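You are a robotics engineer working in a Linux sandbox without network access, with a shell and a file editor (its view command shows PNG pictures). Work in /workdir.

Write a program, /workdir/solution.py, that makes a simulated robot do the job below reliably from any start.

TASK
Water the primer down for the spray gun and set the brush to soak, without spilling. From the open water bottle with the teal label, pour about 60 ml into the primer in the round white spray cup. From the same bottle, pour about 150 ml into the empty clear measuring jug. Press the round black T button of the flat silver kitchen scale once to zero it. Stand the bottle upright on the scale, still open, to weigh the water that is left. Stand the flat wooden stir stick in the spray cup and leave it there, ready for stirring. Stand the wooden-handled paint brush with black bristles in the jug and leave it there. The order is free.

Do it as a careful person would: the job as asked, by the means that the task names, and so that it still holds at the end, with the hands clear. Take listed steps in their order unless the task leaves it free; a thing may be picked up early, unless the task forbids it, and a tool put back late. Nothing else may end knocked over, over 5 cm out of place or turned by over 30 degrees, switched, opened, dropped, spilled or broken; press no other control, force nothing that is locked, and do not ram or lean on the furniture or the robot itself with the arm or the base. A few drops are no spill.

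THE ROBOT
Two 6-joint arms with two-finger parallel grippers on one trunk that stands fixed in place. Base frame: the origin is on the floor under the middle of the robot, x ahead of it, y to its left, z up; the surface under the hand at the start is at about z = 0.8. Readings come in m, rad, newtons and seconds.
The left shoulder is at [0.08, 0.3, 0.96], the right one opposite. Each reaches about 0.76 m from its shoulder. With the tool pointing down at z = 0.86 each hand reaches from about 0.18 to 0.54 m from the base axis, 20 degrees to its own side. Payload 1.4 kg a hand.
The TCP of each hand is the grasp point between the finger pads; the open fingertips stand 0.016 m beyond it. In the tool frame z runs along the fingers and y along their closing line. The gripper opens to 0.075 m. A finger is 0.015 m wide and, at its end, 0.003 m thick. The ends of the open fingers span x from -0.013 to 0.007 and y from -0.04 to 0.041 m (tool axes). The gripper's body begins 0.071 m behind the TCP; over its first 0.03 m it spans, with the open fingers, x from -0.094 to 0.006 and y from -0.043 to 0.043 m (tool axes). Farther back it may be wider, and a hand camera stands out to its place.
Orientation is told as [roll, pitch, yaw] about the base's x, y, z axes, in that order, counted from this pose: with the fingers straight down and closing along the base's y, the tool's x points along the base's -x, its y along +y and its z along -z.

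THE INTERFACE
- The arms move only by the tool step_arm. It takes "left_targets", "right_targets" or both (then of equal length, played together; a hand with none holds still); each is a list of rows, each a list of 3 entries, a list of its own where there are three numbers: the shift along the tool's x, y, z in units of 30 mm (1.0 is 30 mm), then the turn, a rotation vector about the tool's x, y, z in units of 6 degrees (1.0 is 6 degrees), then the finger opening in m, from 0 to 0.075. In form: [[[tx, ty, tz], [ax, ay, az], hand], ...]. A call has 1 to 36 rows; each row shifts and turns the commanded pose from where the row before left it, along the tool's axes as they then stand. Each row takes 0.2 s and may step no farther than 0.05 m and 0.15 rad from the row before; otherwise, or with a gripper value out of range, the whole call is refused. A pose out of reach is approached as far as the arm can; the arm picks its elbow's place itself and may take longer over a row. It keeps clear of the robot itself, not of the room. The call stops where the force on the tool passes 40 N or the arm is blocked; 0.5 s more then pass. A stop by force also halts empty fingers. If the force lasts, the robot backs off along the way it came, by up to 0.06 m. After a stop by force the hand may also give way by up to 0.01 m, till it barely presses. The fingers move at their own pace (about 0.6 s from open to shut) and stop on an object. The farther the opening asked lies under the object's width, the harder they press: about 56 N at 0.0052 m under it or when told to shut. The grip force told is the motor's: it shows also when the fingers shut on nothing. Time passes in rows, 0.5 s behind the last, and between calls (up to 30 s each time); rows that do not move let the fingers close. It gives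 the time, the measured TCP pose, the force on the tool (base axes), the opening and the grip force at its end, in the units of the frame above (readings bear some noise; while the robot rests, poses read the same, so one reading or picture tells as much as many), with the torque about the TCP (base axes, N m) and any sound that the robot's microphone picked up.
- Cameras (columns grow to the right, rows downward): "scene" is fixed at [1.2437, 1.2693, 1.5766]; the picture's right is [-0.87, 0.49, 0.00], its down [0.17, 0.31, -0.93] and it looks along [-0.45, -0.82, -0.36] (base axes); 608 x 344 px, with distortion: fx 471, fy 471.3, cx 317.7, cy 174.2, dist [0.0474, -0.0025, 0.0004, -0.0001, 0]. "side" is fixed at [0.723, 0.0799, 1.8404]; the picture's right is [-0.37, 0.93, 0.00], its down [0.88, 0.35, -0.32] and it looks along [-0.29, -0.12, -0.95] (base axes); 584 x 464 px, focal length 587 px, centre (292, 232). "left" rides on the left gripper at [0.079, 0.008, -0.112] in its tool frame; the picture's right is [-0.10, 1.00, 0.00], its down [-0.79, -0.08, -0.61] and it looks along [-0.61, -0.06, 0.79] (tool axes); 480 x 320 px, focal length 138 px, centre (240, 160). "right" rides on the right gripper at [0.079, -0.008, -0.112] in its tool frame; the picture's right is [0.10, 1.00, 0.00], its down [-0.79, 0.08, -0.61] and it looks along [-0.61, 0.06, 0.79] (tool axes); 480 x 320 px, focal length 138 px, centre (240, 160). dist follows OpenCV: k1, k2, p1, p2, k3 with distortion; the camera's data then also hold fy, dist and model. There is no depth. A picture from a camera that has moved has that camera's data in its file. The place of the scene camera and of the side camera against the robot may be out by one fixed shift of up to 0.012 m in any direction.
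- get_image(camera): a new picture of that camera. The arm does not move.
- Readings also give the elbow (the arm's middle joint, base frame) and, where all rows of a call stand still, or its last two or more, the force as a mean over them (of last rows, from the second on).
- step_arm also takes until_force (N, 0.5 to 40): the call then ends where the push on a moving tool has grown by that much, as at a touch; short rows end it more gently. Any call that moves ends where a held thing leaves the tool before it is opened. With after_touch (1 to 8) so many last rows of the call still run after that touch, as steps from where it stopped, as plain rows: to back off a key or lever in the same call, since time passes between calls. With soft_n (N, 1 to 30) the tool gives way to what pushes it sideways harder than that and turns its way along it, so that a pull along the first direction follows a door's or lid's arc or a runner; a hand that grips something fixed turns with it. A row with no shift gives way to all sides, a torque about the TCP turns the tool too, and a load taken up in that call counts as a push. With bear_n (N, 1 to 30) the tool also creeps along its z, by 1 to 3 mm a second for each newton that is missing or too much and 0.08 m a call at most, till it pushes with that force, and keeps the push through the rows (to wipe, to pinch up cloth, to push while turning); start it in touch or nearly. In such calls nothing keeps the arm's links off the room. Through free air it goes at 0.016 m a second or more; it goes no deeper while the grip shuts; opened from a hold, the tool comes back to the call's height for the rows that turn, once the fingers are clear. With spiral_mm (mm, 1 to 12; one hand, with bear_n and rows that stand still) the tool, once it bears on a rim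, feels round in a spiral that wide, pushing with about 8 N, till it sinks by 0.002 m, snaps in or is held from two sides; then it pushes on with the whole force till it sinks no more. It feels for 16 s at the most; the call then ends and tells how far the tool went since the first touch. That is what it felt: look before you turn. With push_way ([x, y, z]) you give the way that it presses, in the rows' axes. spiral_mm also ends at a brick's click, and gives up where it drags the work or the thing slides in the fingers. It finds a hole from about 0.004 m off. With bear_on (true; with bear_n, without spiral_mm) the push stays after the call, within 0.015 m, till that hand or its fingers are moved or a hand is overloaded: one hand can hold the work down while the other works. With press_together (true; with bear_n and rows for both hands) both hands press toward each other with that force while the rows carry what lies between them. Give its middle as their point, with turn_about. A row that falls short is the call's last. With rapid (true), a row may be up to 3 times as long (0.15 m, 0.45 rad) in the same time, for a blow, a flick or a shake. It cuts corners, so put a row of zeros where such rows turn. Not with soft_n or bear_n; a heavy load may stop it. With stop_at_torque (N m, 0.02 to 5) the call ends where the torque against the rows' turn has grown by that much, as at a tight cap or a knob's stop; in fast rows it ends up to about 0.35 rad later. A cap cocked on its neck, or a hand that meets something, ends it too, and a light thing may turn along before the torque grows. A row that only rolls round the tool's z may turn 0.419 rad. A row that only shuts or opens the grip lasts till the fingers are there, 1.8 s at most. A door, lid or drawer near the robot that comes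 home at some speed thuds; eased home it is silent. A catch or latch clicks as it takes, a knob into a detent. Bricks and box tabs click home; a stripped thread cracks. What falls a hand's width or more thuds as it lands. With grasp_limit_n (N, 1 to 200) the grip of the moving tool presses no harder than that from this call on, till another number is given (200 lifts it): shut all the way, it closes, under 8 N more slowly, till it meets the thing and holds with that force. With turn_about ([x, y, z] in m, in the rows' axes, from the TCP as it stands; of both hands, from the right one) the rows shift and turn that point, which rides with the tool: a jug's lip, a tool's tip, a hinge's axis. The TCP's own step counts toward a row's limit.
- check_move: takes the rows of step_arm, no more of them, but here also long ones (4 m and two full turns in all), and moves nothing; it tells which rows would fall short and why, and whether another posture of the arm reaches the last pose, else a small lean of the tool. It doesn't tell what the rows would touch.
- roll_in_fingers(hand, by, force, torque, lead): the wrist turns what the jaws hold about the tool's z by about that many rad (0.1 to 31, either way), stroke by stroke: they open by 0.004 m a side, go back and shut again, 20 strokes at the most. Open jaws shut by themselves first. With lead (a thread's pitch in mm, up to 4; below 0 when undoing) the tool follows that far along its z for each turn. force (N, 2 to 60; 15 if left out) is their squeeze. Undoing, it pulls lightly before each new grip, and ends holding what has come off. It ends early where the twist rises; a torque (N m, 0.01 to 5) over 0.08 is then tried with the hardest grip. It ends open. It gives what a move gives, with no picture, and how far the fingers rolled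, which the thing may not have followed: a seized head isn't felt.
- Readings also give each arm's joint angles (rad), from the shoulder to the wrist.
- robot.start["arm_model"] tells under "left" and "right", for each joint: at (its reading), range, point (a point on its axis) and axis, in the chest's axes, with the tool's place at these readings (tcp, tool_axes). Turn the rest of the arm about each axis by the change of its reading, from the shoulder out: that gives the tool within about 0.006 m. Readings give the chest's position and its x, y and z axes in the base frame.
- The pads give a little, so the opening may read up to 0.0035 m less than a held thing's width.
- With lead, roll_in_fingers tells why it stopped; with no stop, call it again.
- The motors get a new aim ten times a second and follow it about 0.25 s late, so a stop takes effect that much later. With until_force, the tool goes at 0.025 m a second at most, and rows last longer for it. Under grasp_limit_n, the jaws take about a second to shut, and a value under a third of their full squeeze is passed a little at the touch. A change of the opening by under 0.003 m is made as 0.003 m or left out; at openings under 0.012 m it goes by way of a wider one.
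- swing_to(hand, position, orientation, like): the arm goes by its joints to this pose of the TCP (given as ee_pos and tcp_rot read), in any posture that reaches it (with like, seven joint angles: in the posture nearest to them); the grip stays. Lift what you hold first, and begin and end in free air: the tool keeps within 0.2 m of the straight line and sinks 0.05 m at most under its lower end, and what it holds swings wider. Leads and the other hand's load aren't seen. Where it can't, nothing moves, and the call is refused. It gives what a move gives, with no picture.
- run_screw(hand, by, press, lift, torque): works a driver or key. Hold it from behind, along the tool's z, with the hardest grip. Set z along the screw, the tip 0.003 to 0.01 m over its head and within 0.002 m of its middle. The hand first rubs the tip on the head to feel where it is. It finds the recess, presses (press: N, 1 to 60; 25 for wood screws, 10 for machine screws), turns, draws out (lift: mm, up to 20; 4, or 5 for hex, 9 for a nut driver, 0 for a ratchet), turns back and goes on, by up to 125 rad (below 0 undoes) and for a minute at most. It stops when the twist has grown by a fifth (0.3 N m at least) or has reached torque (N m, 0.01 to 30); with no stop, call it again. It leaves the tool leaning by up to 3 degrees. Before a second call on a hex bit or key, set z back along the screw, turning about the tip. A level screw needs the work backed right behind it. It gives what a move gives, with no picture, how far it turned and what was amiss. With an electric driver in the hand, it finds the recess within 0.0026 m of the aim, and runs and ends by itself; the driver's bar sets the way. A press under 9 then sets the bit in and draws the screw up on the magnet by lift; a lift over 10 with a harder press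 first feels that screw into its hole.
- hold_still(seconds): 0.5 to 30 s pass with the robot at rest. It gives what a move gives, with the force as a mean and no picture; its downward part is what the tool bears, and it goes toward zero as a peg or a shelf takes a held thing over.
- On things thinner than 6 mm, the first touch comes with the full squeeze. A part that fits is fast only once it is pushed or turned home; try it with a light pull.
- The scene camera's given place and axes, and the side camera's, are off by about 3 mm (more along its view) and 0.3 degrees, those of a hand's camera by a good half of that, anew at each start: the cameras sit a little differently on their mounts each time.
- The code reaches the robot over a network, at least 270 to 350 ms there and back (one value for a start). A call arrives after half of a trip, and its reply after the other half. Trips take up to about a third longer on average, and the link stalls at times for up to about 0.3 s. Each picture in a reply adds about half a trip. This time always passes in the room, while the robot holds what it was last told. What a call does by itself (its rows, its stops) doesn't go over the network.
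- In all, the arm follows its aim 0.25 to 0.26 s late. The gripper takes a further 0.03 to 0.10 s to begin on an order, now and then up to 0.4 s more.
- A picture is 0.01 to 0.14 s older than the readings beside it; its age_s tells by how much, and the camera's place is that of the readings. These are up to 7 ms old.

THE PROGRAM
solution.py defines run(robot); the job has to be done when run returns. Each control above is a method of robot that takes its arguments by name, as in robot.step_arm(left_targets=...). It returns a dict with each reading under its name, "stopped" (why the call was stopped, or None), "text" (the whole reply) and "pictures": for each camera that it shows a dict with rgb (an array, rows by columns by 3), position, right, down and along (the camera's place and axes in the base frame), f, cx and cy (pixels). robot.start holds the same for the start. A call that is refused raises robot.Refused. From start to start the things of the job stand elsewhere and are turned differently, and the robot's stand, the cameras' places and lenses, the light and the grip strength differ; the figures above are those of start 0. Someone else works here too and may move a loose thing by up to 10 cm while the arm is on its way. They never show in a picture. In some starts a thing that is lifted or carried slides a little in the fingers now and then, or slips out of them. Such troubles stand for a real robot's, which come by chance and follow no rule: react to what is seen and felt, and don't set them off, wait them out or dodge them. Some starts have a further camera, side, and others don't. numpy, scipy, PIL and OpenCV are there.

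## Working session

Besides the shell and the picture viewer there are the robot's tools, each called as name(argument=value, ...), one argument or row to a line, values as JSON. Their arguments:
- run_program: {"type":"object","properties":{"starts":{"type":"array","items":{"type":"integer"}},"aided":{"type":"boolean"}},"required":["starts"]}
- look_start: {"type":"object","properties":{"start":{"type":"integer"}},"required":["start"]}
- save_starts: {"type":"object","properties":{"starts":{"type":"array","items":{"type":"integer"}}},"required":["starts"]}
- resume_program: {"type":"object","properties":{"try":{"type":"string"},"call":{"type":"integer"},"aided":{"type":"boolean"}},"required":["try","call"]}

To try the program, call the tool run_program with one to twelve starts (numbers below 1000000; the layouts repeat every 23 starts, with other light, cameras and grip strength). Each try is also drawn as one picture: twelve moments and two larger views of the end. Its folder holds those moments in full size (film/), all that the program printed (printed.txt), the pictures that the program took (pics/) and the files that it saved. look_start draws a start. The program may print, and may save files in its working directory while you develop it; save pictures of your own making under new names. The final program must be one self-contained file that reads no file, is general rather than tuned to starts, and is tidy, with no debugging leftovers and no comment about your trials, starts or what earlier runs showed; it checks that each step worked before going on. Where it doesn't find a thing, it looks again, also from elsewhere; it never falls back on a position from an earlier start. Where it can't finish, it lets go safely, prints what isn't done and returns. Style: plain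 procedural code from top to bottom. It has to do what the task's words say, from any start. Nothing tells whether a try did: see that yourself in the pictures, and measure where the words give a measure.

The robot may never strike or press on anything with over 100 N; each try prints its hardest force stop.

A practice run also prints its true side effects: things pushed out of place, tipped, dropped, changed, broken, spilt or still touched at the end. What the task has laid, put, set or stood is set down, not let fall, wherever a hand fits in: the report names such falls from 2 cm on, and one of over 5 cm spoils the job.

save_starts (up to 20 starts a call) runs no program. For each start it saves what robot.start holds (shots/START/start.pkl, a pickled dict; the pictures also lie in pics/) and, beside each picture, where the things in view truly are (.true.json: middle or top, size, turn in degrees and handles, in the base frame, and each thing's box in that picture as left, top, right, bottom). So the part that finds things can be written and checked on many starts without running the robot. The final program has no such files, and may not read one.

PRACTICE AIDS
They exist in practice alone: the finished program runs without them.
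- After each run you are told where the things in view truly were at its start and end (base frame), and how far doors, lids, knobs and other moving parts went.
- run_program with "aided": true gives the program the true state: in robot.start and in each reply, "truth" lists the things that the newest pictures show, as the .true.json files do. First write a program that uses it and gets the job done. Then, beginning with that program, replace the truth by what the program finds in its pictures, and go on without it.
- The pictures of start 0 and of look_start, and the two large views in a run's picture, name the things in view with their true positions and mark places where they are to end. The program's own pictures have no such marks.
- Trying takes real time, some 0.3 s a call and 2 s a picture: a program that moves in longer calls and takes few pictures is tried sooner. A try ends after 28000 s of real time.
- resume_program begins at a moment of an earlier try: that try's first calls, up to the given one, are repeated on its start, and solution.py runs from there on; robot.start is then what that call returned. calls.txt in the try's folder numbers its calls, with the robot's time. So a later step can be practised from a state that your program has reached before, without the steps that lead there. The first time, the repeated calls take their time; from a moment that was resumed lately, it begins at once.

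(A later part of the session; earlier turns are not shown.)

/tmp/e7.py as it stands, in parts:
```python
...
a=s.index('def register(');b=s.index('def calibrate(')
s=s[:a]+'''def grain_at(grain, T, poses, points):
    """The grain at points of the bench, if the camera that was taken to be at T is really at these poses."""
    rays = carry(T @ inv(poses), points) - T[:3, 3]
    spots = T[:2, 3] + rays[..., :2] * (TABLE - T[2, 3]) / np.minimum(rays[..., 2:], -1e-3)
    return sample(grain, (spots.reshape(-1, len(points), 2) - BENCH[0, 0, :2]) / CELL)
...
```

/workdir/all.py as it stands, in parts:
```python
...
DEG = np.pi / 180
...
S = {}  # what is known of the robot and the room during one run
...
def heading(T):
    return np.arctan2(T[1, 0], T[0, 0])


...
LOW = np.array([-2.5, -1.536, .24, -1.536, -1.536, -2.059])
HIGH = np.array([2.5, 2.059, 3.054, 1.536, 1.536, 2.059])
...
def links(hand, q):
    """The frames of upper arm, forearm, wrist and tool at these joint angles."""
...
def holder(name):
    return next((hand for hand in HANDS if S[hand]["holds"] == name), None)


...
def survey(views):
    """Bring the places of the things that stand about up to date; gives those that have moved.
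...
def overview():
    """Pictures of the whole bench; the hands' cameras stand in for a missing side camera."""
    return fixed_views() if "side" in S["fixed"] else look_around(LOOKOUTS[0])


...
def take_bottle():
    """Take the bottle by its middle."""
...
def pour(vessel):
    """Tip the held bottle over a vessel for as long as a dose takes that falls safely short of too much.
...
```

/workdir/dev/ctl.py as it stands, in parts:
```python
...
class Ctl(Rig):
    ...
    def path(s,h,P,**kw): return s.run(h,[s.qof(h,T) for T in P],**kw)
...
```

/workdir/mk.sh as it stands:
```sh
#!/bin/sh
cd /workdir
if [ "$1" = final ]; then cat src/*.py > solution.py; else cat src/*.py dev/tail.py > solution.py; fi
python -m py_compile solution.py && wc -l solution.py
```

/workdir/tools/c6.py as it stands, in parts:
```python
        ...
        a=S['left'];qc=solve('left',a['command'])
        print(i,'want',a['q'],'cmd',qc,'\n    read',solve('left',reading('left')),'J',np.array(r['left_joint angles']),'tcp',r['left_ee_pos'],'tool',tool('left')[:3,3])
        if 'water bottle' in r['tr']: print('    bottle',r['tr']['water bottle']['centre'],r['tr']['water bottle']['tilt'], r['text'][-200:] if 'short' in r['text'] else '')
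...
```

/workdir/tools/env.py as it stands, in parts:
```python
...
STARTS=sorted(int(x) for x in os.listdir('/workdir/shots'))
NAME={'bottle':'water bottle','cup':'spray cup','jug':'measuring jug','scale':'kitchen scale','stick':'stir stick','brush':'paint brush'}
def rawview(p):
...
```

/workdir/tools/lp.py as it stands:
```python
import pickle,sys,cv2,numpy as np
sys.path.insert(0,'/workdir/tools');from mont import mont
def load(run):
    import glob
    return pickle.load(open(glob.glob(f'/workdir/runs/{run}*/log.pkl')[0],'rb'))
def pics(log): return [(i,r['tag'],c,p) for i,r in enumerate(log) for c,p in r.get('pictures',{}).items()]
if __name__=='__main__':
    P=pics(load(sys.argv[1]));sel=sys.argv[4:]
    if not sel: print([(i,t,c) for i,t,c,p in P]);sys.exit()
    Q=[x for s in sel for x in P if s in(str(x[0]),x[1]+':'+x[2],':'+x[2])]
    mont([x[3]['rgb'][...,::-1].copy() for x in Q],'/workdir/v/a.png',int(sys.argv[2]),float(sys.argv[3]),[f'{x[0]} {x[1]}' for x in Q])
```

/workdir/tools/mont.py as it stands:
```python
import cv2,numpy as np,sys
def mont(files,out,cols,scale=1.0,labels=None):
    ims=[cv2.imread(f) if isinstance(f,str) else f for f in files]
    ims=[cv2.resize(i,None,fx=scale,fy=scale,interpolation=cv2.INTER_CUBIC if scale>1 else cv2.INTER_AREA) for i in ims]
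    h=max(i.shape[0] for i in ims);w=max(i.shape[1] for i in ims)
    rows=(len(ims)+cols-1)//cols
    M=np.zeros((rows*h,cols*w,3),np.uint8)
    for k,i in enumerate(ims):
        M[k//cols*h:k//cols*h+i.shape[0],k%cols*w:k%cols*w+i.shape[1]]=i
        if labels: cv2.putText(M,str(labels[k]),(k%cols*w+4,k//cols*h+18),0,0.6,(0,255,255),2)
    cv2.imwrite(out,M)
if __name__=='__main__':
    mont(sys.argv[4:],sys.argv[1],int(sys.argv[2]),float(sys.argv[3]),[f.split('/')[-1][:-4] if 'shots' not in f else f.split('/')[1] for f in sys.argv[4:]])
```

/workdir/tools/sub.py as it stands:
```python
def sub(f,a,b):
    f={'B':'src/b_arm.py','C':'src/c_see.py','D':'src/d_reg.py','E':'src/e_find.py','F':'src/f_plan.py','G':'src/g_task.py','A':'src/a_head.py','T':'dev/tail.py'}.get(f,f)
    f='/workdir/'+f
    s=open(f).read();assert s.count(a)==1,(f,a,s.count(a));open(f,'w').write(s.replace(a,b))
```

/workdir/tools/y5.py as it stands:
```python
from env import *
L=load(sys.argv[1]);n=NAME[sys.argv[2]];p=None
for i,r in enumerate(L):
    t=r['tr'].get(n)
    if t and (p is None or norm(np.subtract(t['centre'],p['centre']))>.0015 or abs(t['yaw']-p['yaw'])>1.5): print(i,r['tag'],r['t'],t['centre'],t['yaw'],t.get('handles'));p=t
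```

```bash
cd /workdir; grep -v "^ *fit\|^ *reg\|^ *cal" runs/051_start5301/out.txt | sed -n '/> take_bottle/,/WEIGH/p' | head -60 | cut -c1-190; python tools/y5.py 051_start5301 bottle | head -12
```

```text
> take_bottle #35 t=156.9 real=336
 plan [-0.314  0.35   0.103] cost 0.44
 plan [-0.314  0.35   0.103] cost 0.44
   l #35 n=14 at [0.632 0.249 0.969] err [ 0  0 -2] [ 0.1  0.3 -0.1] op 0.075 0.1 F [-0.2, -0.5, -1.8]
 survey sca 0.68/56[ 2 -2] bot 0.67/115[-1  3] cup 0.77/68[3 1] jug 0.41/110 sti 0.69/66[3 1] bru 0.62/58[2 3] 
   l #38 n=9 at [0.676 0.235 0.922] err [0 0 0] [ 0.3 -0.1  0.1] op 0.075 0.0 F [-7.1, 1.7, 0.7]
   l #40 n=8 at [0.73  0.217 0.901] err [ 0  1 -1] [ 0.1 -0.1 -0.1] op 0.075 0.1 F [-13.0, 1.6, 0.1]
   l #41 n=1 at [0.73  0.217 0.901] err [ 0  0 -1] [0.2 0.  0.2] op 0.0564 7.2 F [-5.9, 0.1, 0.5]
   l #42 n=3 at [0.73  0.217 0.901] err [ 0  0 -1] [0.2 0.  0.2] op 0.0547 11.6 F [-6.2, 0.3, -0.2]
   l #43 n=5 at [0.73  0.217 0.901] err [1 0 2] [ 0.  -0.1  0.4] op 0.0547 11.5 F [-7.9, 1.2, -2.7]
 ! 44 ['stopped in row 9 (left hand): the held thing left the tool; the commanded pose is now the measured one']
 TROUBLE the arm was stopped: stopped in row 9 (left hand): the held thing left the tool; the commanded pose is now the measured one
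> recover #45 t=177.4 real=396
   l #45 n=1 at [0.725 0.22  1.007] err [0 0 0] [-0.   0.  -0.2] op 0.0622 0.1 F [0.1, -0.6, -0.5]
 plan [0.    0.081] cost 0.99
   l #46 n=11 at [0.725 0.22  1.088] err [  1   0 -10] [ 0.1  0.7 -0.2] op 0.0622 0.2 F [-7.1, 0.9, -2.0]
 > park left #47 t=182.0 real=466
    l #47 n=22 at [0.29 0.45 1.05] err [-2 -2 -4] [0.2 0.3 0.3] op 0.0622 0.0 F [0.2, 1.5, 0.0]
 plan [0. 0.] cost 0.00
 > park right #49 t=188.3 real=576
 > lookout left #49 t=188.3 real=576
    l #49 n=24 at [0.494 0.303 1.182] err [ 0  0 -1] [-0.2  0.7  0.1] op 0.075 0.1 F [-2.3, -0.6, -0.6]
  > park left #51 t=194.2 real=728
     l #51 n=24 at [0.29 0.45 1.05] err [-1  1  1] [ 0.5 -0.2  0.3] op 0.075 0.1 F [1.9, 1.4, 2.2]
 > lookout right #53 t=201.3 real=991
    r #53 n=24 at [ 0.499 -0.295  1.184] err [ 0  0 -3] [0.6 1.  0. ] op 0.075 0.1 F [-2.9, 1.1, -3.4]
  > park right #55 t=207.0 real=1212
     r #55 n=24 at [ 0.29 -0.45  1.05] err [1 1 1] [-0.  -0.5 -0.2] op 0.075 0.1 F [1.8, -1.5, 2.6]
 survey sca 0.74/119>0.74[ 2 -2] bot 0.07/225>0.36[ 2 10] cup 0.67/183>0.67[3 1] jug 0.36/246>0.36 sti 0.87/177>0.87[3 1] bru 0.58/139>0.58[1 3] ['bottle']
> take_bottle #58 t=214.2 real=1485
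 plan [-0.741  0.35   0.103] cost 0.44
 plan [-0.741  0.35   0.103] cost 0.44
   l #58 n=19 at [0.618 0.228 0.969] err [1 0 1] [-0.  -0.4 -0. ] op 0.075 0.0 F [-8.8, -0.3, -0.8]
 survey sca 0.75/56[ 2 -2] bot 0.25/114[-32  48] cup 0.77/68[3 1] jug 0.40/110 sti 0.68/66[3 1] bru 0.63/58[1 3] 
 TROUBLE the bottle is not seen where it was
> recover #61 t=243.0 real=2011
 plan [0. 0.] cost 0.00
 > park left #61 t=243.0 real=2011
    l #61 n=19 at [0.29 0.45 1.05] err [-3 -1 -1] [-0.1  0.1 -0. ] op 0.075 0.1 F [0.3, -1.1, -0.6]
 plan [0. 0.] cost 0.00
 > park right #63 t=250.6 real=2115
 > lookout left #63 t=250.6 real=2115
    l #63 n=24 at [0.494 0.303 1.182] err [ 0  1 -2] [-0.1  0.7  0.3] op 0.075 0.2 F [-1.6, 0.6, 0.2]
  > park left #65 t=256.5 real=2207
     l #65 n=24 at [0.29 0.45 1.05] err [1 0 1] [ 0.3 -0.5 -0. ] op 0.075 0.1 F [2.2, 0.1, 2.6]
 > lookout right #67 t=263.7 real=2288
    r #67 n=24 at [ 0.499 -0.295  1.184] err [ 0  0 -2] [ 0.1  0.8 -0.2] op 0.075 0.0 F [0.1, -2.0, 0.9]
  > park right #69 t=269.3 real=2362
     r #69 n=24 at [ 0.29 -0.45  1.05] err [ 1 -1  2] [-0.4 -0.5  0.2] op 0.075 0.0 F [2.0, 0.1, 2.2]
 survey sca 0.79/120>0.79[ 2 -1] bot 0.07/234>0.41[-3  9] cup 0.67/183>0.67[3 1] jug 0.36/245>0.36 sti 0.88/179>0.88[3 1] bru 0.61/140>0.61[1 3] ['bottle']
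> take_bottle #72 t=276.5 real=2509
 plan [-0.501  0.311  0.103] cost 0.60
 plan [-0.501  0.311  0.103] cost 0.60
   l #72 n=23 at [0.665 0.15  0.966] err [0 0 0] [ 0.2  0.2 -0.1] op 0.075 0.1 F [-4.8, 1.1, 0.7]
 survey sca 0.77/47[ 2 -1] bot 0.66/121[-3  8] cup 0.77/68[3 1] jug 0.40/110 sti 0.68/66[3 1] bru 0.62/58[1 3] 
   l #75 n=9 at [0.706 0.127 0.921] err [0 1 1] [ 0.  -0.2  0.1] op 0.075 0.1 F [-9.4, 2.8, 1.8]
   l #77 n=8 at [0.756 0.1   0.902] err [-1  1  1] [-0.   0.2 -0.1] op 0.075 0.0 F [-7.3, 3.4, 0.1]
   l #78 n=1 at [0.756 0.1   0.902] err [0 0 2] [-0.1  0.2  0.1] op 0.0568 7.0 F [-12.2, 3.7, 0.8]
   l #79 n=3 at [0.756 0.1   0.902] err [0 0 2] [-0.1  0.3  0. ] op 0.0549 11.6 F [-0.6, 1.1, 1.3]
   l #80 n=5 at [0.756 0.1   0.902] err [ 1 -1  5] [-0.2 -0.2  0.3] op 0.0549 11.6 F [8.2, -1.2, -1.9]
0 start 0.0 [0.727, 0.216, 0.9] -3.0 None
44 step_arm 177.4 [0.684, 0.214, 0.9] 35.0 None
45 step_arm 178.7 [0.683, 0.23, 0.9] -173.0 None
46 step_arm 182.0 [0.69, 0.228, 0.9] 138.0 None
47 step_arm 187.2 [0.681, 0.23, 0.9] 146.0 None
49 step_arm 194.2 [0.684, 0.223, 0.9] 132.0 NoneTraceback (most recent call last):
  File "/workdir/tools/y5.py", line 5, in <module>
    if t and (p is None or norm(np.subtract(t['centre'],p['centre']))>.0015 or abs(t['yaw']-p['yaw'])>1.5): print(i,r['tag'],r['t'],t['centre'],t['yaw'],t.get('handles'));p=t
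                                                                                                                             ~^^^^^
KeyError: 't'
```

```bash
cd /workdir; cat > tools/a6.py <<'E'
from env import *
for d in sorted(glob.glob('runs/04[3-9]*')+glob.glob('runs/05*')):
    if not os.path.exists(d+'/out.txt') or 'left the tool' not in open(d+'/out.txt').read(): continue
    L=load(d[5:])
    for i,r in enumerate(L):
        if r.get('stopped') and 'left the tool' in r['stopped'] and r['S']['left']['holds']=='bottle':
            p=r['read'];a=L[i-1]['tr']['water bottle'];b=L[min(i+4,len(L)-1)]['tr']['water bottle']
            S.clear();S.update(r['S'])
            print(d[5:],i,r['stopped'][11:17],'from',np.round(p['left_ee_pos'],3),'rise',round(1e3*(r['left_ee_pos'][2]-p['left_ee_pos'][2])),'aimed',round(1e3*(links('left',S['left']['q'])[-1][2,3]-p['left_ee_pos'][2])),'cmd',round(1e3*(S['left']['command'][2,3]-p['left_ee_pos'][2])),'bottle moved',(np.subtract(b['centre'],a['centre'])*1e3).round(),'tilt',b['tilt'],'g',S.get('grams'),'thud' in r['text'])
E
python tools/a6.py
```

```text
049_start5200 55 row 9  from [0.511 0.287 0.969] rise 50 aimed 28 cmd 46 bottle moved [ 19.  -8. -63.] tilt 0 g 346 False
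049_start5211 30 row 11 from [0.809 0.179 0.931] rise 39 aimed 1 cmd 61 bottle moved [22. -4. -2.] tilt 0 g None False
049_start5211 48 row 1  from [0.778 0.181 0.979] rise 3 aimed -41 cmd 12 bottle moved [0. 0. 0.] tilt 0 g None False
050_start4806 159 row 8  from [0.781 0.058 0.949] rise 88 aimed 55 cmd 111 bottle moved [-4.  1. -1.] tilt 0 g None False
050_start5220 57 row 5  from [0.79  0.077 0.944] rise 27 aimed -3 cmd 45 bottle moved [104.  -1. -71.] tilt 90 g None False
051_start4806 83 row 9  from [0.616 0.171 0.911] rise 87 aimed 60 cmd 94 bottle moved [1. 2. 0.] tilt 0 g 346 False
051_start5301 44 row 9  from [0.724 0.214 0.909] rise 104 aimed 63 cmd 116 bottle moved [-48.  14.   1.] tilt 1 g None False
051_start5305 63 row 5  from [0.515 0.272 0.915] rise 45 aimed 65 cmd 90 bottle moved [-5.  5. -1.] tilt 0 g 346 False
```

```bash
cd /workdir; sed -n '1,/> read_scale/p' runs/051_start5319/out.txt | grep -E "survey|plan |TROUBLE|cal " | head -24 | cut -c1-200; echo; sed -n "/POURED ('cup', 41/,/does not fill/p" runs/051_start4806/out.txt | grep -E "^ *fit bottle|> pour|> take|> stand|POURED" | sed -n '8,48p' | cut -c1-150
```

```text
  plan bent cost 0.27
  plan bent cost 0.27
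 survey sca 0.85/149[-3 12] bot 0.65/217[-5 10] cup 0.47/165>0.47[-4 11] jug 0.04/180>0.23 sti 0.89/148[-2 12] bru 0.56/91[-3 22] ['cup', 'jug']
 survey sca 0.85/149[-3 12] bot 0.65/217[-5 10] cup 0.48/165[-4 11] jug 0.23/189 sti 0.89/148[-2 12] bru 0.57/90[-3 21] 
 survey sca 0.86/149[-3 12] bot 0.65/217[-5 10] cup 0.48/165[-4 11] jug 0.23/189 sti 0.89/148[-2 12] bru 0.57/89[-3 21] 
 cal left None [0 9 4] [-0.1  0.6  0.7] q=0.44
 cal right None [ 23  10 -13] [5.1 0.6 4.2] q=0.42
 survey sca 0.19/120>1.01[-19 207] bot 0.65/211>0.65[-5 11] cup 0.48/170>0.48[-3 11] jug 0.27/200>0.27 sti 0.91/156>0.91[-2 12] bru 0.55/108>0.55[-3 22] ['scale', 'bottle', 'cup', 'jug', 'stick', 'bru
 plan [0.517 1.3  ] cost 372.98
 TROUBLE no room to press the button
 plan [0. 0.] cost 0.00
 plan [0. 0.] cost 0.00
 survey sca 1.03/31[-19 207] bot 0.65/211>0.65[-5 11] cup 0.49/170>0.49[-3 11] jug 0.29/200>0.29 sti 0.92/155[-2 12] bru 0.55/108>0.55[-3 22] 
 survey sca 0.21/125>1.03[-20 207] bot 0.65/211[-5 11] cup 0.49/170[-3 11] jug 0.29/200 sti 0.92/155[-2 12] bru 0.55/108[-3 22] ['scale']
 plan [0.527 1.3  ] cost 365.11
 TROUBLE no room to press the button
 plan [0. 0.] cost 0.00
 plan [0. 0.] cost 0.00
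 survey sca 1.01/31[-20 207] bot 0.66/212>0.66[-5 11] cup 0.48/170>0.48[-3 11] jug 0.27/200>0.27 sti 0.92/155[-2 12] bru 0.56/108>0.56[-3 22] 
 survey sca 0.22/121>1.00[-20 207] bot 0.66/212[-5 11] cup 0.48/170[-3 11] jug 0.27/200 sti 0.92/155[-2 12] bru 0.56/108[-2 22] ['scale']
 plan [0.526 1.3  ] cost 366.45
 TROUBLE no room to press the button
 plan [0. 0.] cost 0.00
 plan [0. 0.] cost 0.00

 fit bottle scene261 q=0.55 w=44 moved [ 0 -1 -1] [-0.  -0.1  0. ] | vs truth [-10  -8 -20] tilt 7.5/2
 fit bottle scene261 q=0.26 w=27 moved [-5  8 -4] [ -0.  -11.4  -0. ] | vs truth [-12   2  33] tilt 11.6/2
 fit bottle scene261 q=0.26 w=27 moved [0 0 0] [0. 0. 0.] | vs truth [-12   2  34] tilt 11.6/2
 fit bottle scene261 q=0.43 w=53 moved [ 0 -3  0] [-0.  -2.7  0. ] | vs truth [ -5 -10 -35] tilt 3.0/2
 fit bottle scene261 q=0.43 w=53 moved [ 0 -1 -1] [-0.  -0.2  0. ] | vs truth [ -6 -11 -36] tilt 3.3/2
> take_bottle #268 t=910.8 real=2099
 fit bottle left270 q=0.47 w=144 moved [7 2 0] [ 0.   0.7 -0. ] | vs truth [ -2 -20   0] tilt 0.7/0
 fit bottle left272 q=0.47 w=157 moved [4 6 3] [-0.1  0.2 -0. ] | vs truth [ -5 -17   3] tilt 0.3/0
 fit bottle scene278 q=0.32 w=44 moved [  3   4 -10] [-0.  -1.2  0. ] | vs truth [ -8 -17  -9] tilt 1.1/0
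 fit bottle scene278 q=0.27 w=42 moved [ 3  2 -9] [-0.  0.  0.] | vs truth [ -8 -20  -8] tilt 0.6/0
 fit bottle scene278 q=0.27 w=32 moved [ 2  0 -6] [-0.  -2.7  0. ] | vs truth [ -9 -21   8] tilt 2.5/0
 fit bottle scene278 q=0.27 w=32 moved [1 0 0] [-0.  -0.2  0. ] | vs truth [ -8 -21   8] tilt 2.7/0
 fit bottle scene278 q=0.44 w=57 moved [ 5 -2 -7] [0.  4.6 0. ] | vs truth [ -6 -23 -18] tilt 4.8/0
 fit bottle scene278 q=0.44 w=58 moved [0 0 0] [ 0.   0.3 -0. ] | vs truth [ -5 -23 -18] tilt 5.0/0
 fit bottle scene278 q=0.14 w=34 moved [ 0  1 16] [-0. -4.  0.] | vs truth [-10 -21  53] tilt 3.8/0
 fit bottle scene278 q=0.15 w=34 moved [0 0 0] [ 0.  -0.3  0. ] | vs truth [-10 -21  53] tilt 4.1/0
 fit bottle scene278 q=0.54 w=55 moved [ 0 -4  4] [-0.  -2.9  0. ] | vs truth [-11 -26 -31] tilt 2.7/0
 fit bottle scene278 q=0.54 w=55 moved [ 0 -2 -1] [-0. -0. -0.] | vs truth [-12 -27 -32] tilt 2.7/0
> pour cup #279 t=935.1 real=2146
 POURED None
> stand_bottle scale #279 t=935.1 real=2146
 fit bottle scene281 q=0.62 w=52 moved [-2 -2 13] [-0.  -0.5 -0. ] | vs truth [-11 -33 -20] tilt 1.3/2
 fit bottle scene281 q=0.62 w=52 moved [-1 -2 12] [ 0. -0. -0.] | vs truth [-10 -33 -20] tilt 1.1/2
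 fit bottle scene281 q=0.62 w=52 moved [-1  0  2] [-0.  -1.1 -0. ] | vs truth [-10 -31 -18] tilt 1.8/2
 fit bottle scene281 q=0.62 w=52 moved [0 0 0] [0.  0.1 0. ] | vs truth [-10 -30 -18] tilt 1.7/2
 fit bottle scene281 q=0.48 w=74 moved [-1 -1 -6] [ 0.  -0.4 -0. ] | vs truth [ -9 -32 -50] tilt 1.3/2
 fit bottle scene281 q=0.48 w=74 moved [ 0 -1 -1] [ 0.  0. -0.] | vs truth [-10 -33 -51] tilt 1.3/2
 fit bottle scene281 q=0.62 w=52 moved [  0   3 -21] [-0. -1. -0.] | vs truth [-10 -29 -17] tilt 1.7/2
 fit bottle scene281 q=0.62 w=52 moved [0 0 0] [-0.   0.2 -0. ] | vs truth [-10 -28 -17] tilt 1.6/2
 fit bottle scene281 q=0.49 w=75 moved [-2 -3 17] [ 0.  -0.5 -0. ] | vs truth [-10 -34 -51] tilt 1.3/2
 fit bottle scene281 q=0.49 w=75 moved [ 0 -1 -1] [-0.   0.1 -0. ] | vs truth [-10 -35 -52] tilt 1.3/2
> take_bottle #288 t=967.0 real=2197
 fit bottle left291 q=0.46 w=148 moved [ 0  2 -2] [-0.1  0.3 -0. ] | vs truth [ -6 -31  -2] tilt 0.3/0
 fit bottle left293 q=0.46 w=154 moved [-7  1  5] [-0.1  0.5 -0. ] | vs truth [-13 -32   5] tilt 0.5/0
 fit bottle scene299 q=0.39 w=29 moved [-6  2  0] [0.  0.4 0. ] | vs truth [ -7 -29  26] tilt 0.8/7
 fit bottle scene299 q=0.40 w=29 moved [-6  2  0] [ 0. -0.  0.] | vs truth [ -7 -29  25] tilt 0.4/7
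 fit bottle scene299 q=0.40 w=33 moved [-6 -1 11] [0.  3.6 0. ] | vs truth [ -7 -32  49] tilt 4.0/7
 fit bottle scene299 q=0.51 w=30 moved [-3  2 -1] [-0.  -2.9 -0. ] | vs truth [-10 -30  48] tilt 1.1/7
 fit bottle scene299 q=0.68 w=66 moved [ -5   8 -32] [-0.  -3.3 -0. ] | vs truth [ -6 -23 -18] tilt 2.9/7
 fit bottle scene299 q=0.68 w=68 moved [-1  0 -2] [ 0.  -1.1 -0. ] | vs truth [ -7 -23 -20] tilt 4.0/7
 fit bottle scene299 q=0.52 w=30 moved [ -9   5 -12] [ 0.  -0.7  0. ] | vs truth [ -9 -26  50] tilt 0.4/7
```

```bash
cd /workdir; ls shots | sort -n | tail -5 | tr '\n' ' '; python - <<'E'
import sys,re;sys.path.insert(0,'tools')
from sub import sub
sub('E','''            if seen > 30 and match > found[1]:
                found = (pose, match)
''','''            match *= min(seen / 50, 1)  # a small part of an outline is easily matched by chance
            if seen > 30 and match > found[1]:
                found = (pose, match)
''')
sub('G','''            if not holder("bottle"):
                take_bottle()
            pour(vessel)
''','''            if not holder("bottle"):
                if "side" not in S["fixed"]:  # one camera alone cannot tell where the bottle has come to stand
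                    survey(overview())
                take_bottle()
            pour(vessel)
''')
E
rm dev/noside; ./mk.sh; cp -r src /tmp/src_v10; python -c "
print([(s,s%23) for s in range(5320,5345)])"
```

```text
909091 950239 980020 999983 999999 1734 solution.py
[(5320, 7), (5321, 8), (5322, 9), (5323, 10), (5324, 11), (5325, 12), (5326, 13), (5327, 14), (5328, 15), (5329, 16), (5330, 17), (5331, 18), (5332, 19), (5333, 20), (5334, 21), (5335, 22), (5336, 0), (5337, 1), (5338, 2), (5339, 3), (5340, 4), (5341, 5), (5342, 6), (5343, 7), (5344, 8)]
```

run_program(
  starts=[5216,5321,5323,5326,5327,5332,5333,5334,5335,5336,5342],
  aided=true,
)

```text
start 5216: the program ran to its end; ended at 739 s after 278 calls; force stops 0; side effects: none; picture: runs/052_start5216/film.png
truly, at the start (base frame, m): kitchen scale tare button middle [0.454, 0.275, 0.819], slid to -0.0 (shut 0.0, open 0.002); water bottle middle [0.776, 0.256, 0.9], turned 130.0 degrees; spray cup middle [0.493, 0.141, 0.859], turned 26.0 degrees; measuring jug middle [0.608, -0.044, 0.873], turned 176.0 degrees; kitchen scale pan top [0.558, 0.33, 0.818], turned -90.0 degrees; stir stick middle [0.373, 0.171, 0.802], turned -95.0 degrees; paint brush middle [0.419, -0.165, 0.808], turned -180.0 degrees; water bottle cap middle [0.41, 0.37, 0.805], turned -90.0 degrees; kitchen scale middle [0.54, 0.33, 0.809], turned -90.0 degrees
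truly, at the end (base frame, m): kitchen scale tare button middle [0.454, 0.275, 0.819], slid to -0.0 (shut 0.0, open 0.002); water bottle middle [0.566, 0.342, 0.918], turned 98.0 degrees; spray cup middle [0.493, 0.141, 0.859], turned 26.0 degrees; measuring jug middle [0.61, -0.043, 0.873], turned 176.0 degrees; stir stick middle [0.535, 0.155, 0.936], turned -162.0 degrees; paint brush middle [0.651, -0.041, 0.902], turned -151.0 degrees; water bottle cap middle [0.41, 0.37, 0.805], turned -90.0 degrees; kitchen scale middle [0.54, 0.33, 0.809], turned -90.0 degrees
truly, parts that move: kitchen scale tare button slides from 0 (shut) to 2 (open) mm: -0 at the start, -0 to 1.6 on the way, -0 at the end
Mishap: the stick is not seen where it was
By the scale, the jug got 145 ml and the cup 62 ml.

start 5321: the program ran to its end; ended at 724 s after 266 calls; force stops 0; side effects: none; picture: runs/052_start5321/film.png
truly, at the start (base frame, m): kitchen scale tare button middle [0.354, 0.075, 0.819], slid to -0.0 (shut 0.0, open 0.002); water bottle middle [0.688, 0.101, 0.9], turned 180.0 degrees; spray cup middle [0.466, -0.057, 0.859], turned -90.0 degrees; measuring jug middle [0.483, -0.216, 0.872], turned 5.0 degrees; kitchen scale pan top [0.458, 0.13, 0.818], turned -90.0 degrees; stir stick middle [0.277, -0.093, 0.802], turned -96.0 degrees; paint brush middle [0.319, -0.365, 0.808], turned -180.0 degrees; water bottle cap middle [0.31, 0.17, 0.805], turned -90.0 degrees; kitchen scale middle [0.44, 0.13, 0.809], turned -90.0 degrees
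truly, at the end (base frame, m): kitchen scale tare button middle [0.354, 0.075, 0.819], slid to -0.0 (shut 0.0, open 0.002); water bottle middle [0.463, 0.132, 0.917], turned 168.0 degrees; spray cup middle [0.466, -0.057, 0.859], turned -89.0 degrees; measuring jug middle [0.482, -0.216, 0.872], turned 5.0 degrees; kitchen scale pan top [0.458, 0.13, 0.818], turned -90.0 degrees; stir stick middle [0.509, -0.063, 0.935], turned 172.0 degrees; paint brush middle [0.466, -0.194, 0.901], turned -98.0 degrees; water bottle cap middle [0.31, 0.17, 0.805], turned -90.0 degrees; kitchen scale middle [0.44, 0.13, 0.809], turned -90.0 degrees
truly, parts that move: kitchen scale tare button slides from 0 (shut) to 2 (open) mm: -0 at the start, -0 to 1.7 on the way, -0 at the end
By the scale, the jug got 145 ml and the cup 56 ml.

start 5323: the program ran to its end; ended at 692 s after 266 calls; force stops 0; side effects: none; picture: runs/052_start5323/film.png
truly, at the start (base frame, m): kitchen scale tare button middle [0.354, 0.175, 0.819], slid to -0.0 (shut 0.0, open 0.002); water bottle middle [0.659, 0.017, 0.9], turned 136.0 degrees; spray cup middle [0.416, 0.049, 0.859], turned -166.0 degrees; measuring jug middle [0.47, -0.175, 0.872], turned -90.0 degrees; kitchen scale pan top [0.458, 0.23, 0.818], turned -90.0 degrees; stir stick middle [0.272, 0.062, 0.802], turned 96.0 degrees; paint brush middle [0.319, -0.265, 0.808], turned -180.0 degrees; kitchen scale middle [0.44, 0.23, 0.809], turned -90.0 degrees; water bottle cap middle [0.31, 0.27, 0.805], turned -90.0 degrees; paint can key middle [0.834, 0.271, 0.803], turned -51.0 degrees
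truly, at the end (base frame, m): kitchen scale tare button middle [0.354, 0.175, 0.819], slid to -0.0 (shut 0.0, open 0.002); water bottle middle [0.465, 0.228, 0.918], turned -155.0 degrees; spray cup middle [0.416, 0.049, 0.859], turned -166.0 degrees; measuring jug middle [0.47, -0.175, 0.872], turned -90.0 degrees; kitchen scale pan top [0.458, 0.23, 0.818], turned -90.0 degrees; stir stick middle [0.457, 0.065, 0.936], turned -158.0 degrees; paint brush middle [0.475, -0.139, 0.899], turned -105.0 degrees; water bottle cap middle [0.31, 0.27, 0.805], turned -90.0 degrees; kitchen scale middle [0.44, 0.23, 0.809], turned -90.0 degrees
truly, parts that move: kitchen scale tare button slides from 0 (shut) to 2 (open) mm: -0 at the start, -0 to 2 on the way, -0 at the end
By the scale, the jug got 154 ml and the cup 65 ml.

start 5326: the program ran to its end; ended at 898 s after 324 calls; force stops 0; side effects: none; picture: runs/052_start5326/film.png
truly, at the start (base frame, m): kitchen scale tare button middle [0.454, 0.175, 0.819], slid to -0.0 (shut 0.0, open 0.002); water bottle middle [0.822, 0.172, 0.9], turned -114.0 degrees; spray cup middle [0.506, 0.047, 0.859], turned -87.0 degrees; measuring jug middle [0.599, -0.135, 0.873], turned -158.0 degrees; kitchen scale pan top [0.558, 0.23, 0.818], turned -90.0 degrees; stir stick middle [0.371, 0.025, 0.802], turned -86.0 degrees; paint brush middle [0.419, -0.265, 0.808], turned -180.0 degrees; water bottle cap middle [0.41, 0.27, 0.805], turned -90.0 degrees; kitchen scale middle [0.54, 0.23, 0.809], turned -90.0 degrees
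truly, at the end (base frame, m): kitchen scale tare button middle [0.454, 0.175, 0.819], slid to -0.0 (shut 0.0, open 0.002); water bottle middle [0.564, 0.234, 0.918], turned -170.0 degrees; spray cup middle [0.506, 0.047, 0.859], turned -87.0 degrees; measuring jug middle [0.602, -0.136, 0.873], turned -159.0 degrees; kitchen scale pan top [0.558, 0.23, 0.818], turned -90.0 degrees; stir stick middle [0.551, 0.047, 0.936], turned 178.0 degrees; paint brush middle [0.637, -0.121, 0.899], turned -160.0 degrees; water bottle cap middle [0.41, 0.27, 0.805], turned -90.0 degrees; kitchen scale middle [0.54, 0.23, 0.809], turned -90.0 degrees
truly, parts that move: kitchen scale tare button slides from 0 (shut) to 2 (open) mm: -0 at the start, -0 to 2 on the way, -0 at the end
Mishap: the arm was stopped: stopped in row 2 (left hand): the held thing left the tool; the commanded pose is now the measured one
Mishap: the arm was stopped: stopped in row 9 (right hand): the held thing left the tool; the commanded pose is now the measured one
By the scale, the jug got 148 ml and the cup 60 ml.

start 5327: the program ran to its end; ended at 762 s after 284 calls; force stops 0; side effects: none; picture: runs/052_start5327/film.png
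truly, at the start (base frame, m): kitchen scale tare button middle [0.454, 0.175, 0.819], slid to -0.0 (shut 0.0, open 0.002); water bottle middle [0.718, 0.087, 0.9], turned -149.0 degrees; spray cup middle [0.522, 0.024, 0.859], turned -9.0 degrees; measuring jug middle [0.57, -0.175, 0.872], turned -90.0 degrees; kitchen scale pan top [0.558, 0.23, 0.818], turned -90.0 degrees; stir stick middle [0.42, 0.03, 0.802], turned -90.0 degrees; paint brush middle [0.419, -0.265, 0.808], turned -180.0 degrees; water bottle cap middle [0.41, 0.27, 0.805], turned -90.0 degrees; kitchen scale middle [0.54, 0.23, 0.809], turned -90.0 degrees
truly, at the end (base frame, m): kitchen scale tare button middle [0.454, 0.175, 0.819], slid to -0.0 (shut 0.0, open 0.002); water bottle middle [0.557, 0.235, 0.918], turned -174.0 degrees; spray cup middle [0.522, 0.024, 0.859], turned -9.0 degrees; measuring jug middle [0.57, -0.175, 0.872], turned -90.0 degrees; kitchen scale pan top [0.558, 0.23, 0.818], turned -90.0 degrees; stir stick middle [0.561, 0.004, 0.936], turned 155.0 degrees; paint brush middle [0.586, -0.148, 0.9], turned -147.0 degrees; water bottle cap middle [0.41, 0.27, 0.805], turned -90.0 degrees; kitchen scale middle [0.54, 0.23, 0.809], turned -90.0 degrees
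truly, parts that move: kitchen scale tare button slides from 0 (shut) to 2 (open) mm: -0 at the start, -0 to 2 on the way, -0 at the end
Mishap: the arm cannot reach there
By the scale, the jug got 149 ml and the cup 55 ml.

start 5332: the program ran to its end; ended at 812 s after 300 calls; force stops 0; side effects: none; picture: runs/052_start5332/film.png
truly, at the start (base frame, m): kitchen scale tare button middle [0.454, 0.175, 0.819], slid to -0.0 (shut 0.0, open 0.002); water bottle middle [0.743, 0.012, 0.9], turned 46.0 degrees; spray cup middle [0.567, 0.011, 0.859], turned 76.0 degrees; measuring jug middle [0.57, -0.175, 0.872], turned -90.0 degrees; kitchen scale pan top [0.558, 0.23, 0.818], turned -90.0 degrees; stir stick middle [0.394, -0.02, 0.802], turned 80.0 degrees; paint brush middle [0.419, -0.265, 0.808], turned -180.0 degrees; water bottle cap middle [0.41, 0.27, 0.805], turned -90.0 degrees; kitchen scale middle [0.54, 0.23, 0.809], turned -90.0 degrees
truly, at the end (base frame, m): kitchen scale tare button middle [0.454, 0.175, 0.819], slid to -0.0 (shut 0.0, open 0.002); water bottle middle [0.561, 0.227, 0.918], turned 131.0 degrees; spray cup middle [0.567, 0.011, 0.859], turned 76.0 degrees; measuring jug middle [0.57, -0.174, 0.872], turned -90.0 degrees; kitchen scale pan top [0.558, 0.23, 0.818], turned -90.0 degrees; stir stick middle [0.611, 0.004, 0.936], turned 172.0 degrees; paint brush middle [0.581, -0.143, 0.899], turned -124.0 degrees; water bottle cap middle [0.41, 0.27, 0.805], turned -90.0 degrees; kitchen scale middle [0.54, 0.23, 0.809], turned -90.0 degrees
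truly, parts that move: kitchen scale tare button slides from 0 (shut) to 2 (open) mm: -0 at the start, -0 to 2 on the way, -0 at the end
Mishap: the brush has been moved
By the scale, the jug got 149 ml and the cup 58 ml.

start 5333: the program ran to its end; ended at 953 s after 337 calls; force stops 0; side effects: none; picture: runs/052_start5333/film.png
truly, at the start (base frame, m): kitchen scale tare button middle [0.454, 0.175, 0.819], slid to -0.0 (shut 0.0, open 0.002); water bottle middle [0.721, 0.062, 0.9], turned -7.0 degrees; spray cup middle [0.604, 0.038, 0.86], turned -93.0 degrees; measuring jug middle [0.533, -0.152, 0.872], turned 2.0 degrees; kitchen scale pan top [0.558, 0.23, 0.818], turned -90.0 degrees; stir stick middle [0.38, 0.018, 0.802], turned 91.0 degrees; paint brush middle [0.419, -0.265, 0.808], turned -180.0 degrees; water bottle cap middle [0.41, 0.27, 0.805], turned -90.0 degrees; kitchen scale middle [0.54, 0.23, 0.809], turned -90.0 degrees
truly, at the end (base frame, m): kitchen scale tare button middle [0.454, 0.175, 0.819], slid to -0.0 (shut 0.0, open 0.002); water bottle middle [0.562, 0.235, 0.917], turned -13.0 degrees; spray cup middle [0.604, 0.038, 0.86], turned -93.0 degrees; measuring jug middle [0.533, -0.152, 0.872], turned 2.0 degrees; kitchen scale pan top [0.558, 0.23, 0.818], turned -90.0 degrees; stir stick middle [0.648, 0.034, 0.936], turned 174.0 degrees; paint brush middle [0.537, -0.145, 0.9], turned -154.0 degrees; water bottle cap middle [0.41, 0.27, 0.805], turned -90.0 degrees; kitchen scale middle [0.54, 0.23, 0.809], turned -90.0 degrees
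truly, parts that move: kitchen scale tare button slides from 0 (shut) to 2 (open) mm: -0 at the start, -0 to 2 on the way, -0 at the end
Mishap: the arm cannot reach there
Mishap: the arm cannot reach there
Mishap: the arm cannot reach there
Mishap: the arm cannot reach there
Mishap: the arm cannot reach there
Mishap: the stick is not seen where it was
By the scale, the jug got 142 ml and the cup 55 ml.

start 5334: the program ran to its end; ended at 749 s after 277 calls; force stops 0; side effects: none; picture: runs/052_start5334/film.png
truly, at the start (base frame, m): kitchen scale tare button middle [0.404, 0.275, 0.819], slid to -0.0 (shut 0.0, open 0.002); water bottle middle [0.77, 0.256, 0.9], turned -134.0 degrees; spray cup middle [0.551, 0.137, 0.86], turned 13.0 degrees; measuring jug middle [0.52, -0.075, 0.872], turned -90.0 degrees; kitchen scale pan top [0.508, 0.33, 0.818], turned -90.0 degrees; stir stick middle [0.362, 0.088, 0.802], turned -65.0 degrees; paint brush middle [0.369, -0.165, 0.808], turned -180.0 degrees; water bottle cap middle [0.36, 0.37, 0.805], turned -90.0 degrees; kitchen scale middle [0.49, 0.33, 0.809], turned -90.0 degrees
truly, at the end (base frame, m): kitchen scale tare button middle [0.404, 0.275, 0.819], slid to -0.0 (shut 0.0, open 0.002); water bottle middle [0.514, 0.325, 0.917], turned -54.0 degrees; spray cup middle [0.551, 0.137, 0.86], turned 13.0 degrees; measuring jug middle [0.52, -0.075, 0.872], turned -90.0 degrees; kitchen scale pan top [0.508, 0.33, 0.818], turned -90.0 degrees; stir stick middle [0.59, 0.158, 0.936], turned -153.0 degrees; paint brush middle [0.54, -0.053, 0.9], turned -155.0 degrees; water bottle cap middle [0.36, 0.37, 0.805], turned -90.0 degrees; kitchen scale middle [0.49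, 0.33, 0.809], turned -90.0 degrees
truly, parts that move: kitchen scale tare button slides from 0 (shut) to 2 (open) mm: -0 at the start, -0 to 2 on the way, -0 at the end
By the scale, the jug got 148 ml and the cup 58 ml.

start 5335: the program ran to its end; ended at 864 s after 310 calls; force stops 0; side effects: none; picture: runs/052_start5335/film.png
truly, at the start (base frame, m): kitchen scale tare button middle [0.504, 0.125, 0.819], slid to -0.0 (shut 0.0, open 0.002); water bottle middle [0.765, 0.062, 0.9], turned 140.0 degrees; spray cup middle [0.6, -0.022, 0.859], turned -87.0 degrees; measuring jug middle [0.624, -0.197, 0.872], turned -15.0 degrees; kitchen scale pan top [0.608, 0.18, 0.818], turned -90.0 degrees; stir stick middle [0.469, -0.099, 0.802], turned 77.0 degrees; paint brush middle [0.469, -0.315, 0.808], turned -180.0 degrees; water bottle cap middle [0.46, 0.22, 0.805], turned -90.0 degrees; kitchen scale middle [0.59, 0.18, 0.809], turned -90.0 degrees
truly, at the end (base frame, m): kitchen scale tare button middle [0.504, 0.125, 0.819], slid to -0.0 (shut 0.0, open 0.002); water bottle middle [0.609, 0.178, 0.917], turned 159.0 degrees; spray cup middle [0.6, -0.022, 0.859], turned -87.0 degrees; measuring jug middle [0.624, -0.197, 0.872], turned -15.0 degrees; kitchen scale pan top [0.608, 0.18, 0.818], turned -90.0 degrees; stir stick middle [0.636, -0.003, 0.933], turned -151.0 degrees; paint brush middle [0.64, -0.173, 0.909], turned -135.0 degrees; water bottle cap middle [0.46, 0.22, 0.805], turned -90.0 degrees
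truly, parts that move: kitchen scale tare button slides from 0 (shut) to 2 (open) mm: -0 at the start, -0 to 2 on the way, -0 at the end
Mishap: the brush has been moved
By the scale, the jug got 147 ml and the cup 60 ml.

start 5336: the program ran to its end; ended at 783 s after 290 calls; force stops 0; side effects: none; picture: runs/052_start5336/film.png
truly, at the start (base frame, m): kitchen scale tare button middle [0.454, 0.125, 0.819], slid to -0.0 (shut 0.0, open 0.002); water bottle middle [0.704, 0.036, 0.9], turned -119.0 degrees; spray cup middle [0.532, 0.006, 0.859], turned -175.0 degrees; measuring jug middle [0.599, -0.176, 0.873], turned 6.0 degrees; kitchen scale pan top [0.558, 0.18, 0.818], turned -90.0 degrees; stir stick middle [0.42, -0.02, 0.802], turned -90.0 degrees; paint brush middle [0.419, -0.315, 0.808], turned -180.0 degrees; water bottle cap middle [0.41, 0.22, 0.805], turned -90.0 degrees; kitchen scale middle [0.54, 0.18, 0.809], turned -90.0 degrees
truly, at the end (base frame, m): kitchen scale tare button middle [0.454, 0.125, 0.819], slid to -0.0 (shut 0.0, open 0.002); water bottle middle [0.559, 0.181, 0.918], turned -141.0 degrees; spray cup middle [0.532, 0.006, 0.859], turned -175.0 degrees; measuring jug middle [0.599, -0.177, 0.873], turned 6.0 degrees; kitchen scale pan top [0.558, 0.18, 0.818], turned -90.0 degrees; stir stick middle [0.575, -0.007, 0.937], turned 164.0 degrees; paint brush middle [0.606, -0.167, 0.902], turned -171.0 degrees; water bottle cap middle [0.41, 0.22, 0.805], turned -90.0 degrees; kitchen scale middle [0.54, 0.18, 0.809], turned -90.0 degrees
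truly, parts that move: kitchen scale tare button slides from 0 (shut) to 2 (open) mm: -0 at the start, -0 to 1.9 on the way, -0 at the end
By the scale, the jug got 147 ml and the cup 57 ml.

start 5342: the program ran to its end; ended at 788 s after 281 calls; force stops 0; side effects: none; picture: runs/052_start5342/film.png
truly, at the start (base frame, m): kitchen scale tare button middle [0.504, 0.225, 0.819], slid to -0.0 (shut 0.0, open 0.002); water bottle middle [0.75, 0.052, 0.9], turned -29.0 degrees; spray cup middle [0.585, 0.085, 0.859], turned 93.0 degrees; measuring jug middle [0.593, -0.089, 0.872], turned -161.0 degrees; kitchen scale pan top [0.608, 0.28, 0.818], turned -90.0 degrees; stir stick middle [0.47, 0.08, 0.802], turned -90.0 degrees; paint brush middle [0.469, -0.215, 0.808], turned -180.0 degrees; water bottle cap middle [0.46, 0.32, 0.805], turned -90.0 degrees; kitchen scale middle [0.59, 0.28, 0.809], turned -90.0 degrees
truly, at the end (base frame, m): kitchen scale tare button middle [0.504, 0.225, 0.819], slid to -0.0 (shut 0.0, open 0.002); water bottle middle [0.608, 0.276, 0.917], turned 58.0 degrees; spray cup middle [0.585, 0.085, 0.859], turned 93.0 degrees; measuring jug middle [0.593, -0.089, 0.872], turned -161.0 degrees; kitchen scale pan top [0.608, 0.28, 0.818], turned -90.0 degrees; stir stick middle [0.628, 0.093, 0.936], turned -168.0 degrees; paint brush middle [0.632, -0.053, 0.91], turned -130.0 degrees; water bottle cap middle [0.46, 0.32, 0.805], turned -90.0 degrees; kitchen scale middle [0.59, 0.28, 0.809], turned -90.0 degrees
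truly, parts that move: kitchen scale tare button slides from 0 (shut) to 2 (open) mm: -0 at the start, -0 to 2 on the way, -0 at the end
Mishap: the brush has been moved
By the scale, the jug got 152 ml and the cup 65 ml.
```

```bash
cd /workdir; grep -v "^ *fit\|^ *reg" runs/052_start5333/out.txt | grep -B12 -m2 "TROUBLE the arm cannot" | cut -c1-170 | head -34; echo ====; grep -v "^ *fit\|^ *reg" runs/052_start5327/out.txt | grep -B10 -m1 "TROUBLE the arm cannot" | cut -c1-170; echo ===; for s in 5332 5335 5342; do grep -B1 -m1 "TROUBLE the brush has been" runs/052_start$s/out.txt | cut -c1-200|head -1; grep -B9 -m1 "TROUBLE the brush has been" runs/052_start$s/out.txt | grep ">  *[a-z]" | tail -1; done
```

```text
WEIGH 149 {'jug': 142, 'cup': 55} bias 0.2
> park left #185 t=517.8 real=1570
 plan bent cost 0.61
   l #185 n=33 at [0.29 0.45 1.05] err [-2  3 -3] [-0.2 -0.1  0.2] op 0.0746 0.0 F [0.1, -1.4, -0.2]
> stand_in stick cup #187 t=528.6 real=1580
 > take_flat stick cup #187 t=528.6 real=1580
  plan [-0.003 -0.079 -0.209  0.111] cost 0.04
  plan [-0.119 -0.032  0.573  0.07 ] cost 22.27
  > pick left stick #187 t=528.6 real=1582
     l #187 n=27 at [0.373 0.027 0.876] err [-1  0  2] [-0.   0.2 -0.1] op 0.0446 0.0 F [-2.8, 2.3, 0.3]
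   survey sca 0.73/129[-5  4] bot 0.59/188[-7  4] cup 0.57/135[-7  4] jug 0.55/191 sti 0.76/115>0.81[-7  6] bru 0.63/122[-9  6] 
   cal left None [-10   5   0] [-1.3 -1.6  2. ] q=0.51
   TROUBLE the arm cannot reach there
  TROUBLE the arm cannot reach there
====
     r #245 n=1 at [ 0.441 -0.326  0.809] err [-2 -3  8] [-0.6  0.5  0. ] op 0.0304 35.7 F [3.0, -2.3, 7.2]
     r #246 n=3 at [ 0.441 -0.326  0.809] err [-2 -3  8] [-0.6  0.5  0. ] op 0.0304 35.9 F [2.7, -3.6, 7.0]
   plan [0. 0.] cost 0.00
     r #247 n=3 at [ 0.442 -0.328  0.814] err [ 0 -3  6] [-0.7 -0.  -0.1] op 0.0304 35.7 F [-9.0, 2.2, 0.2]
     r #248 n=10 at [ 0.442 -0.328  0.866] err [ 0 -2 -2] [-0.6  0.5  0. ] op 0.0304 35.3 F [0.8, -0.4, -2.7]
 plan [0.161 0.27 ] cost 0.72
 plan bent cost 1.17
   r #251 n=47 at [ 0.613 -0.153  1.173] err [-1  0 -7] [-0.4  1.5 -0.1] op 0.03 35.8 F [-6.0, -2.6, -4.6]
 survey sca 0.63/128[-2 -5] bot 0.52/203[-4 -3] cup 0.65/120[-3 -3] jug 0.51/134 
   r #255 n=4 at [ 0.61  -0.161  1.162] err [ 1  0 -8] [-0.4  1.1  0. ] op 0.03 35.7 F [8.0, 3.2, 5.0]
 TROUBLE the arm cannot reach there
===
   survey sca 0.74/128[ 8 -1] bot 0.66/198[ 5 -1] cup 0.69/138[7 0] jug 0.53/216 bru 0.05/140>0.65[7 3] ['brush']
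  > pick right brush #260 t=718.8 real=1926
   survey sca 0.61/133[ 9 -6] bot 0.59/204[ 9 -3] cup 0.42/124>0.42[10 -3] jug 0.51/171 bru 0.15/70>0.56[9 0] ['brush']
  > pick right brush #252 t=715.9 real=1935
   survey sca 0.56/129[-4 10] bot 0.56/196[-5  3] cup 0.44/112[-3 -2] jug 0.58/155 bru 0.12/54>0.52[-4 -1] ['brush']
  > pick right brush #221 t=633.4 real=1737
```

```bash
cd /workdir; sed -n '/> stand_in stick/,/> stand_in brush/p' runs/052_start5333/out.txt | grep -E "plan \[|fit stick left[0-9]* q|TROUBLE|> pick|> lay|l #|cal" | head -50 | cut -c1-150 | awk '!/TROUBLE/ || !p; {p=/TROUBLE/}' | head -34; cat > tools/a7.py <<'E'
from env import *
L=load('052_start5333')
for i in (187,190,191):
    r=L[i];S.clear();S.update(r['S']);S['last']=r['read'];print(i,r['tag'],S['left']['q'],S['left']['skew'],S['left']['offset'],S['origin'],heading(S['things']['stick'])/DEG,S['things']['stick'][:3,3])
print(LOW,HIGH)
E
python tools/a7.py
```

```text
  plan [-0.003 -0.079 -0.209  0.111] cost 0.04
  plan [-0.119 -0.032  0.573  0.07 ] cost 22.27
  > pick left stick #187 t=528.6 real=1582
     l #187 n=27 at [0.373 0.027 0.876] err [-1  0  2] [-0.   0.2 -0.1] op 0.0446 0.0 F [-2.8, 2.3, 0.3]
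   cal left None [-10   5   0] [-1.3 -1.6  2. ] q=0.51
   fit stick left190 q=0.69 w=83 moved [0 0 0] [ 0.   0.  -0.7] | vs truth [-7  6  0] tilt 0.0/0
   TROUBLE the arm cannot reach there
 plan [0. 0.] cost 0.00
    l #191 n=27 at [0.29 0.45 1.05] err [0 2 1] [ 0.5 -0.3  0.3] op 0.0446 0.1 F [4.3, 0.9, 3.9]
 plan [0. 0.] cost 0.00
  plan [-0.003 -0.079 -0.148  0.108] cost 0.04
  plan [-0.119 -0.032  0.573  0.07 ] cost 22.28
  > pick left stick #195 t=548.0 real=1619
     l #195 n=27 at [0.373 0.027 0.876] err [-2  0  1] [ 0.2  0.5 -0. ] op 0.0446 0.0 F [-2.9, 3.0, 0.0]
   cal left None [-11   6  -1] [-1.5 -1.4  2.1] q=0.50
   fit stick left198 q=0.72 w=84 moved [0 2 0] [ 0.   0.  -0.8] | vs truth [-7  8  0] tilt 0.0/0
   TROUBLE the arm cannot reach there
 plan [0. 0.] cost 0.00
    l #199 n=27 at [0.29 0.45 1.05] err [0 2 2] [ 0.6 -0.4  0.1] op 0.0446 0.1 F [3.9, 0.7, 4.3]
 plan [0. 0.] cost 0.00
  plan [-0.003 -0.08  -0.284  0.111] cost 0.04
  plan [-0.116 -0.021  0.526  0.07 ] cost 22.23
  > pick left stick #203 t=577.3 real=1667
     l #203 n=27 at [0.373 0.027 0.876] err [-1  0  2] [0.1 0.4 0. ] op 0.0446 0.0 F [-1.7, 2.0, 0.0]
   cal left None [-11   5  -1] [-1.4 -1.4  2. ] q=0.51
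   fit stick left206 q=0.70 w=84 moved [-1  2  0] [0. 0. 1.] | vs truth [-8  8  0] tilt 0.0/0
   TROUBLE the arm cannot reach there
 plan [0. 0.] cost 0.00
    l #207 n=27 at [0.29 0.45 1.05] err [0 1 2] [ 0.6 -0.3  0.3] op 0.0446 0.1 F [1.4, 0.1, 0.9]
 plan [0. 0.] cost 0.00
  plan [-0.002 -0.079 -0.352  0.11 ] cost 0.04
  plan [-0.12  -0.04   0.493  0.071] cost 22.23
  > pick left stick #211 t=606.5 real=1717
     l #211 n=27 at [0.373 0.027 0.876] err [-1  1  0] [ 0.3  0.4 -0.1] op 0.0446 0.1 F [-0.6, 2.6, 0.6]
187 step_arm [-0.757  0.721  1.268  1.117 -0.032  0.765] [ 0.     0.     0.    -0.021 -0.024  0.031] [-0.011  0.004  0.006] [-0.003  0.006 -0.003] 90.93733255063485 [0.373 0.023 0.8  ]
190 get_image [-0.757  0.721  1.268  1.117 -0.032  0.765] [ 0.     0.     0.    -0.021 -0.024  0.031] [-0.011  0.004  0.006] [-0.003  0.006 -0.003] -89.35825590062178 [0.373 0.024 0.8  ]
191 step_arm [ 0.531 -0.3    1.857  1.038  0.066 -0.093] [ 0.     0.     0.    -0.023 -0.029  0.035] [-0.01   0.005  0.   ] [-0.003  0.006 -0.003] -90.08788847520087 [0.373 0.024 0.8  ]
[-2.5   -1.536  0.24  -1.536 -1.536 -2.059] [2.5   2.059 3.054 1.536 1.536 2.059]
```

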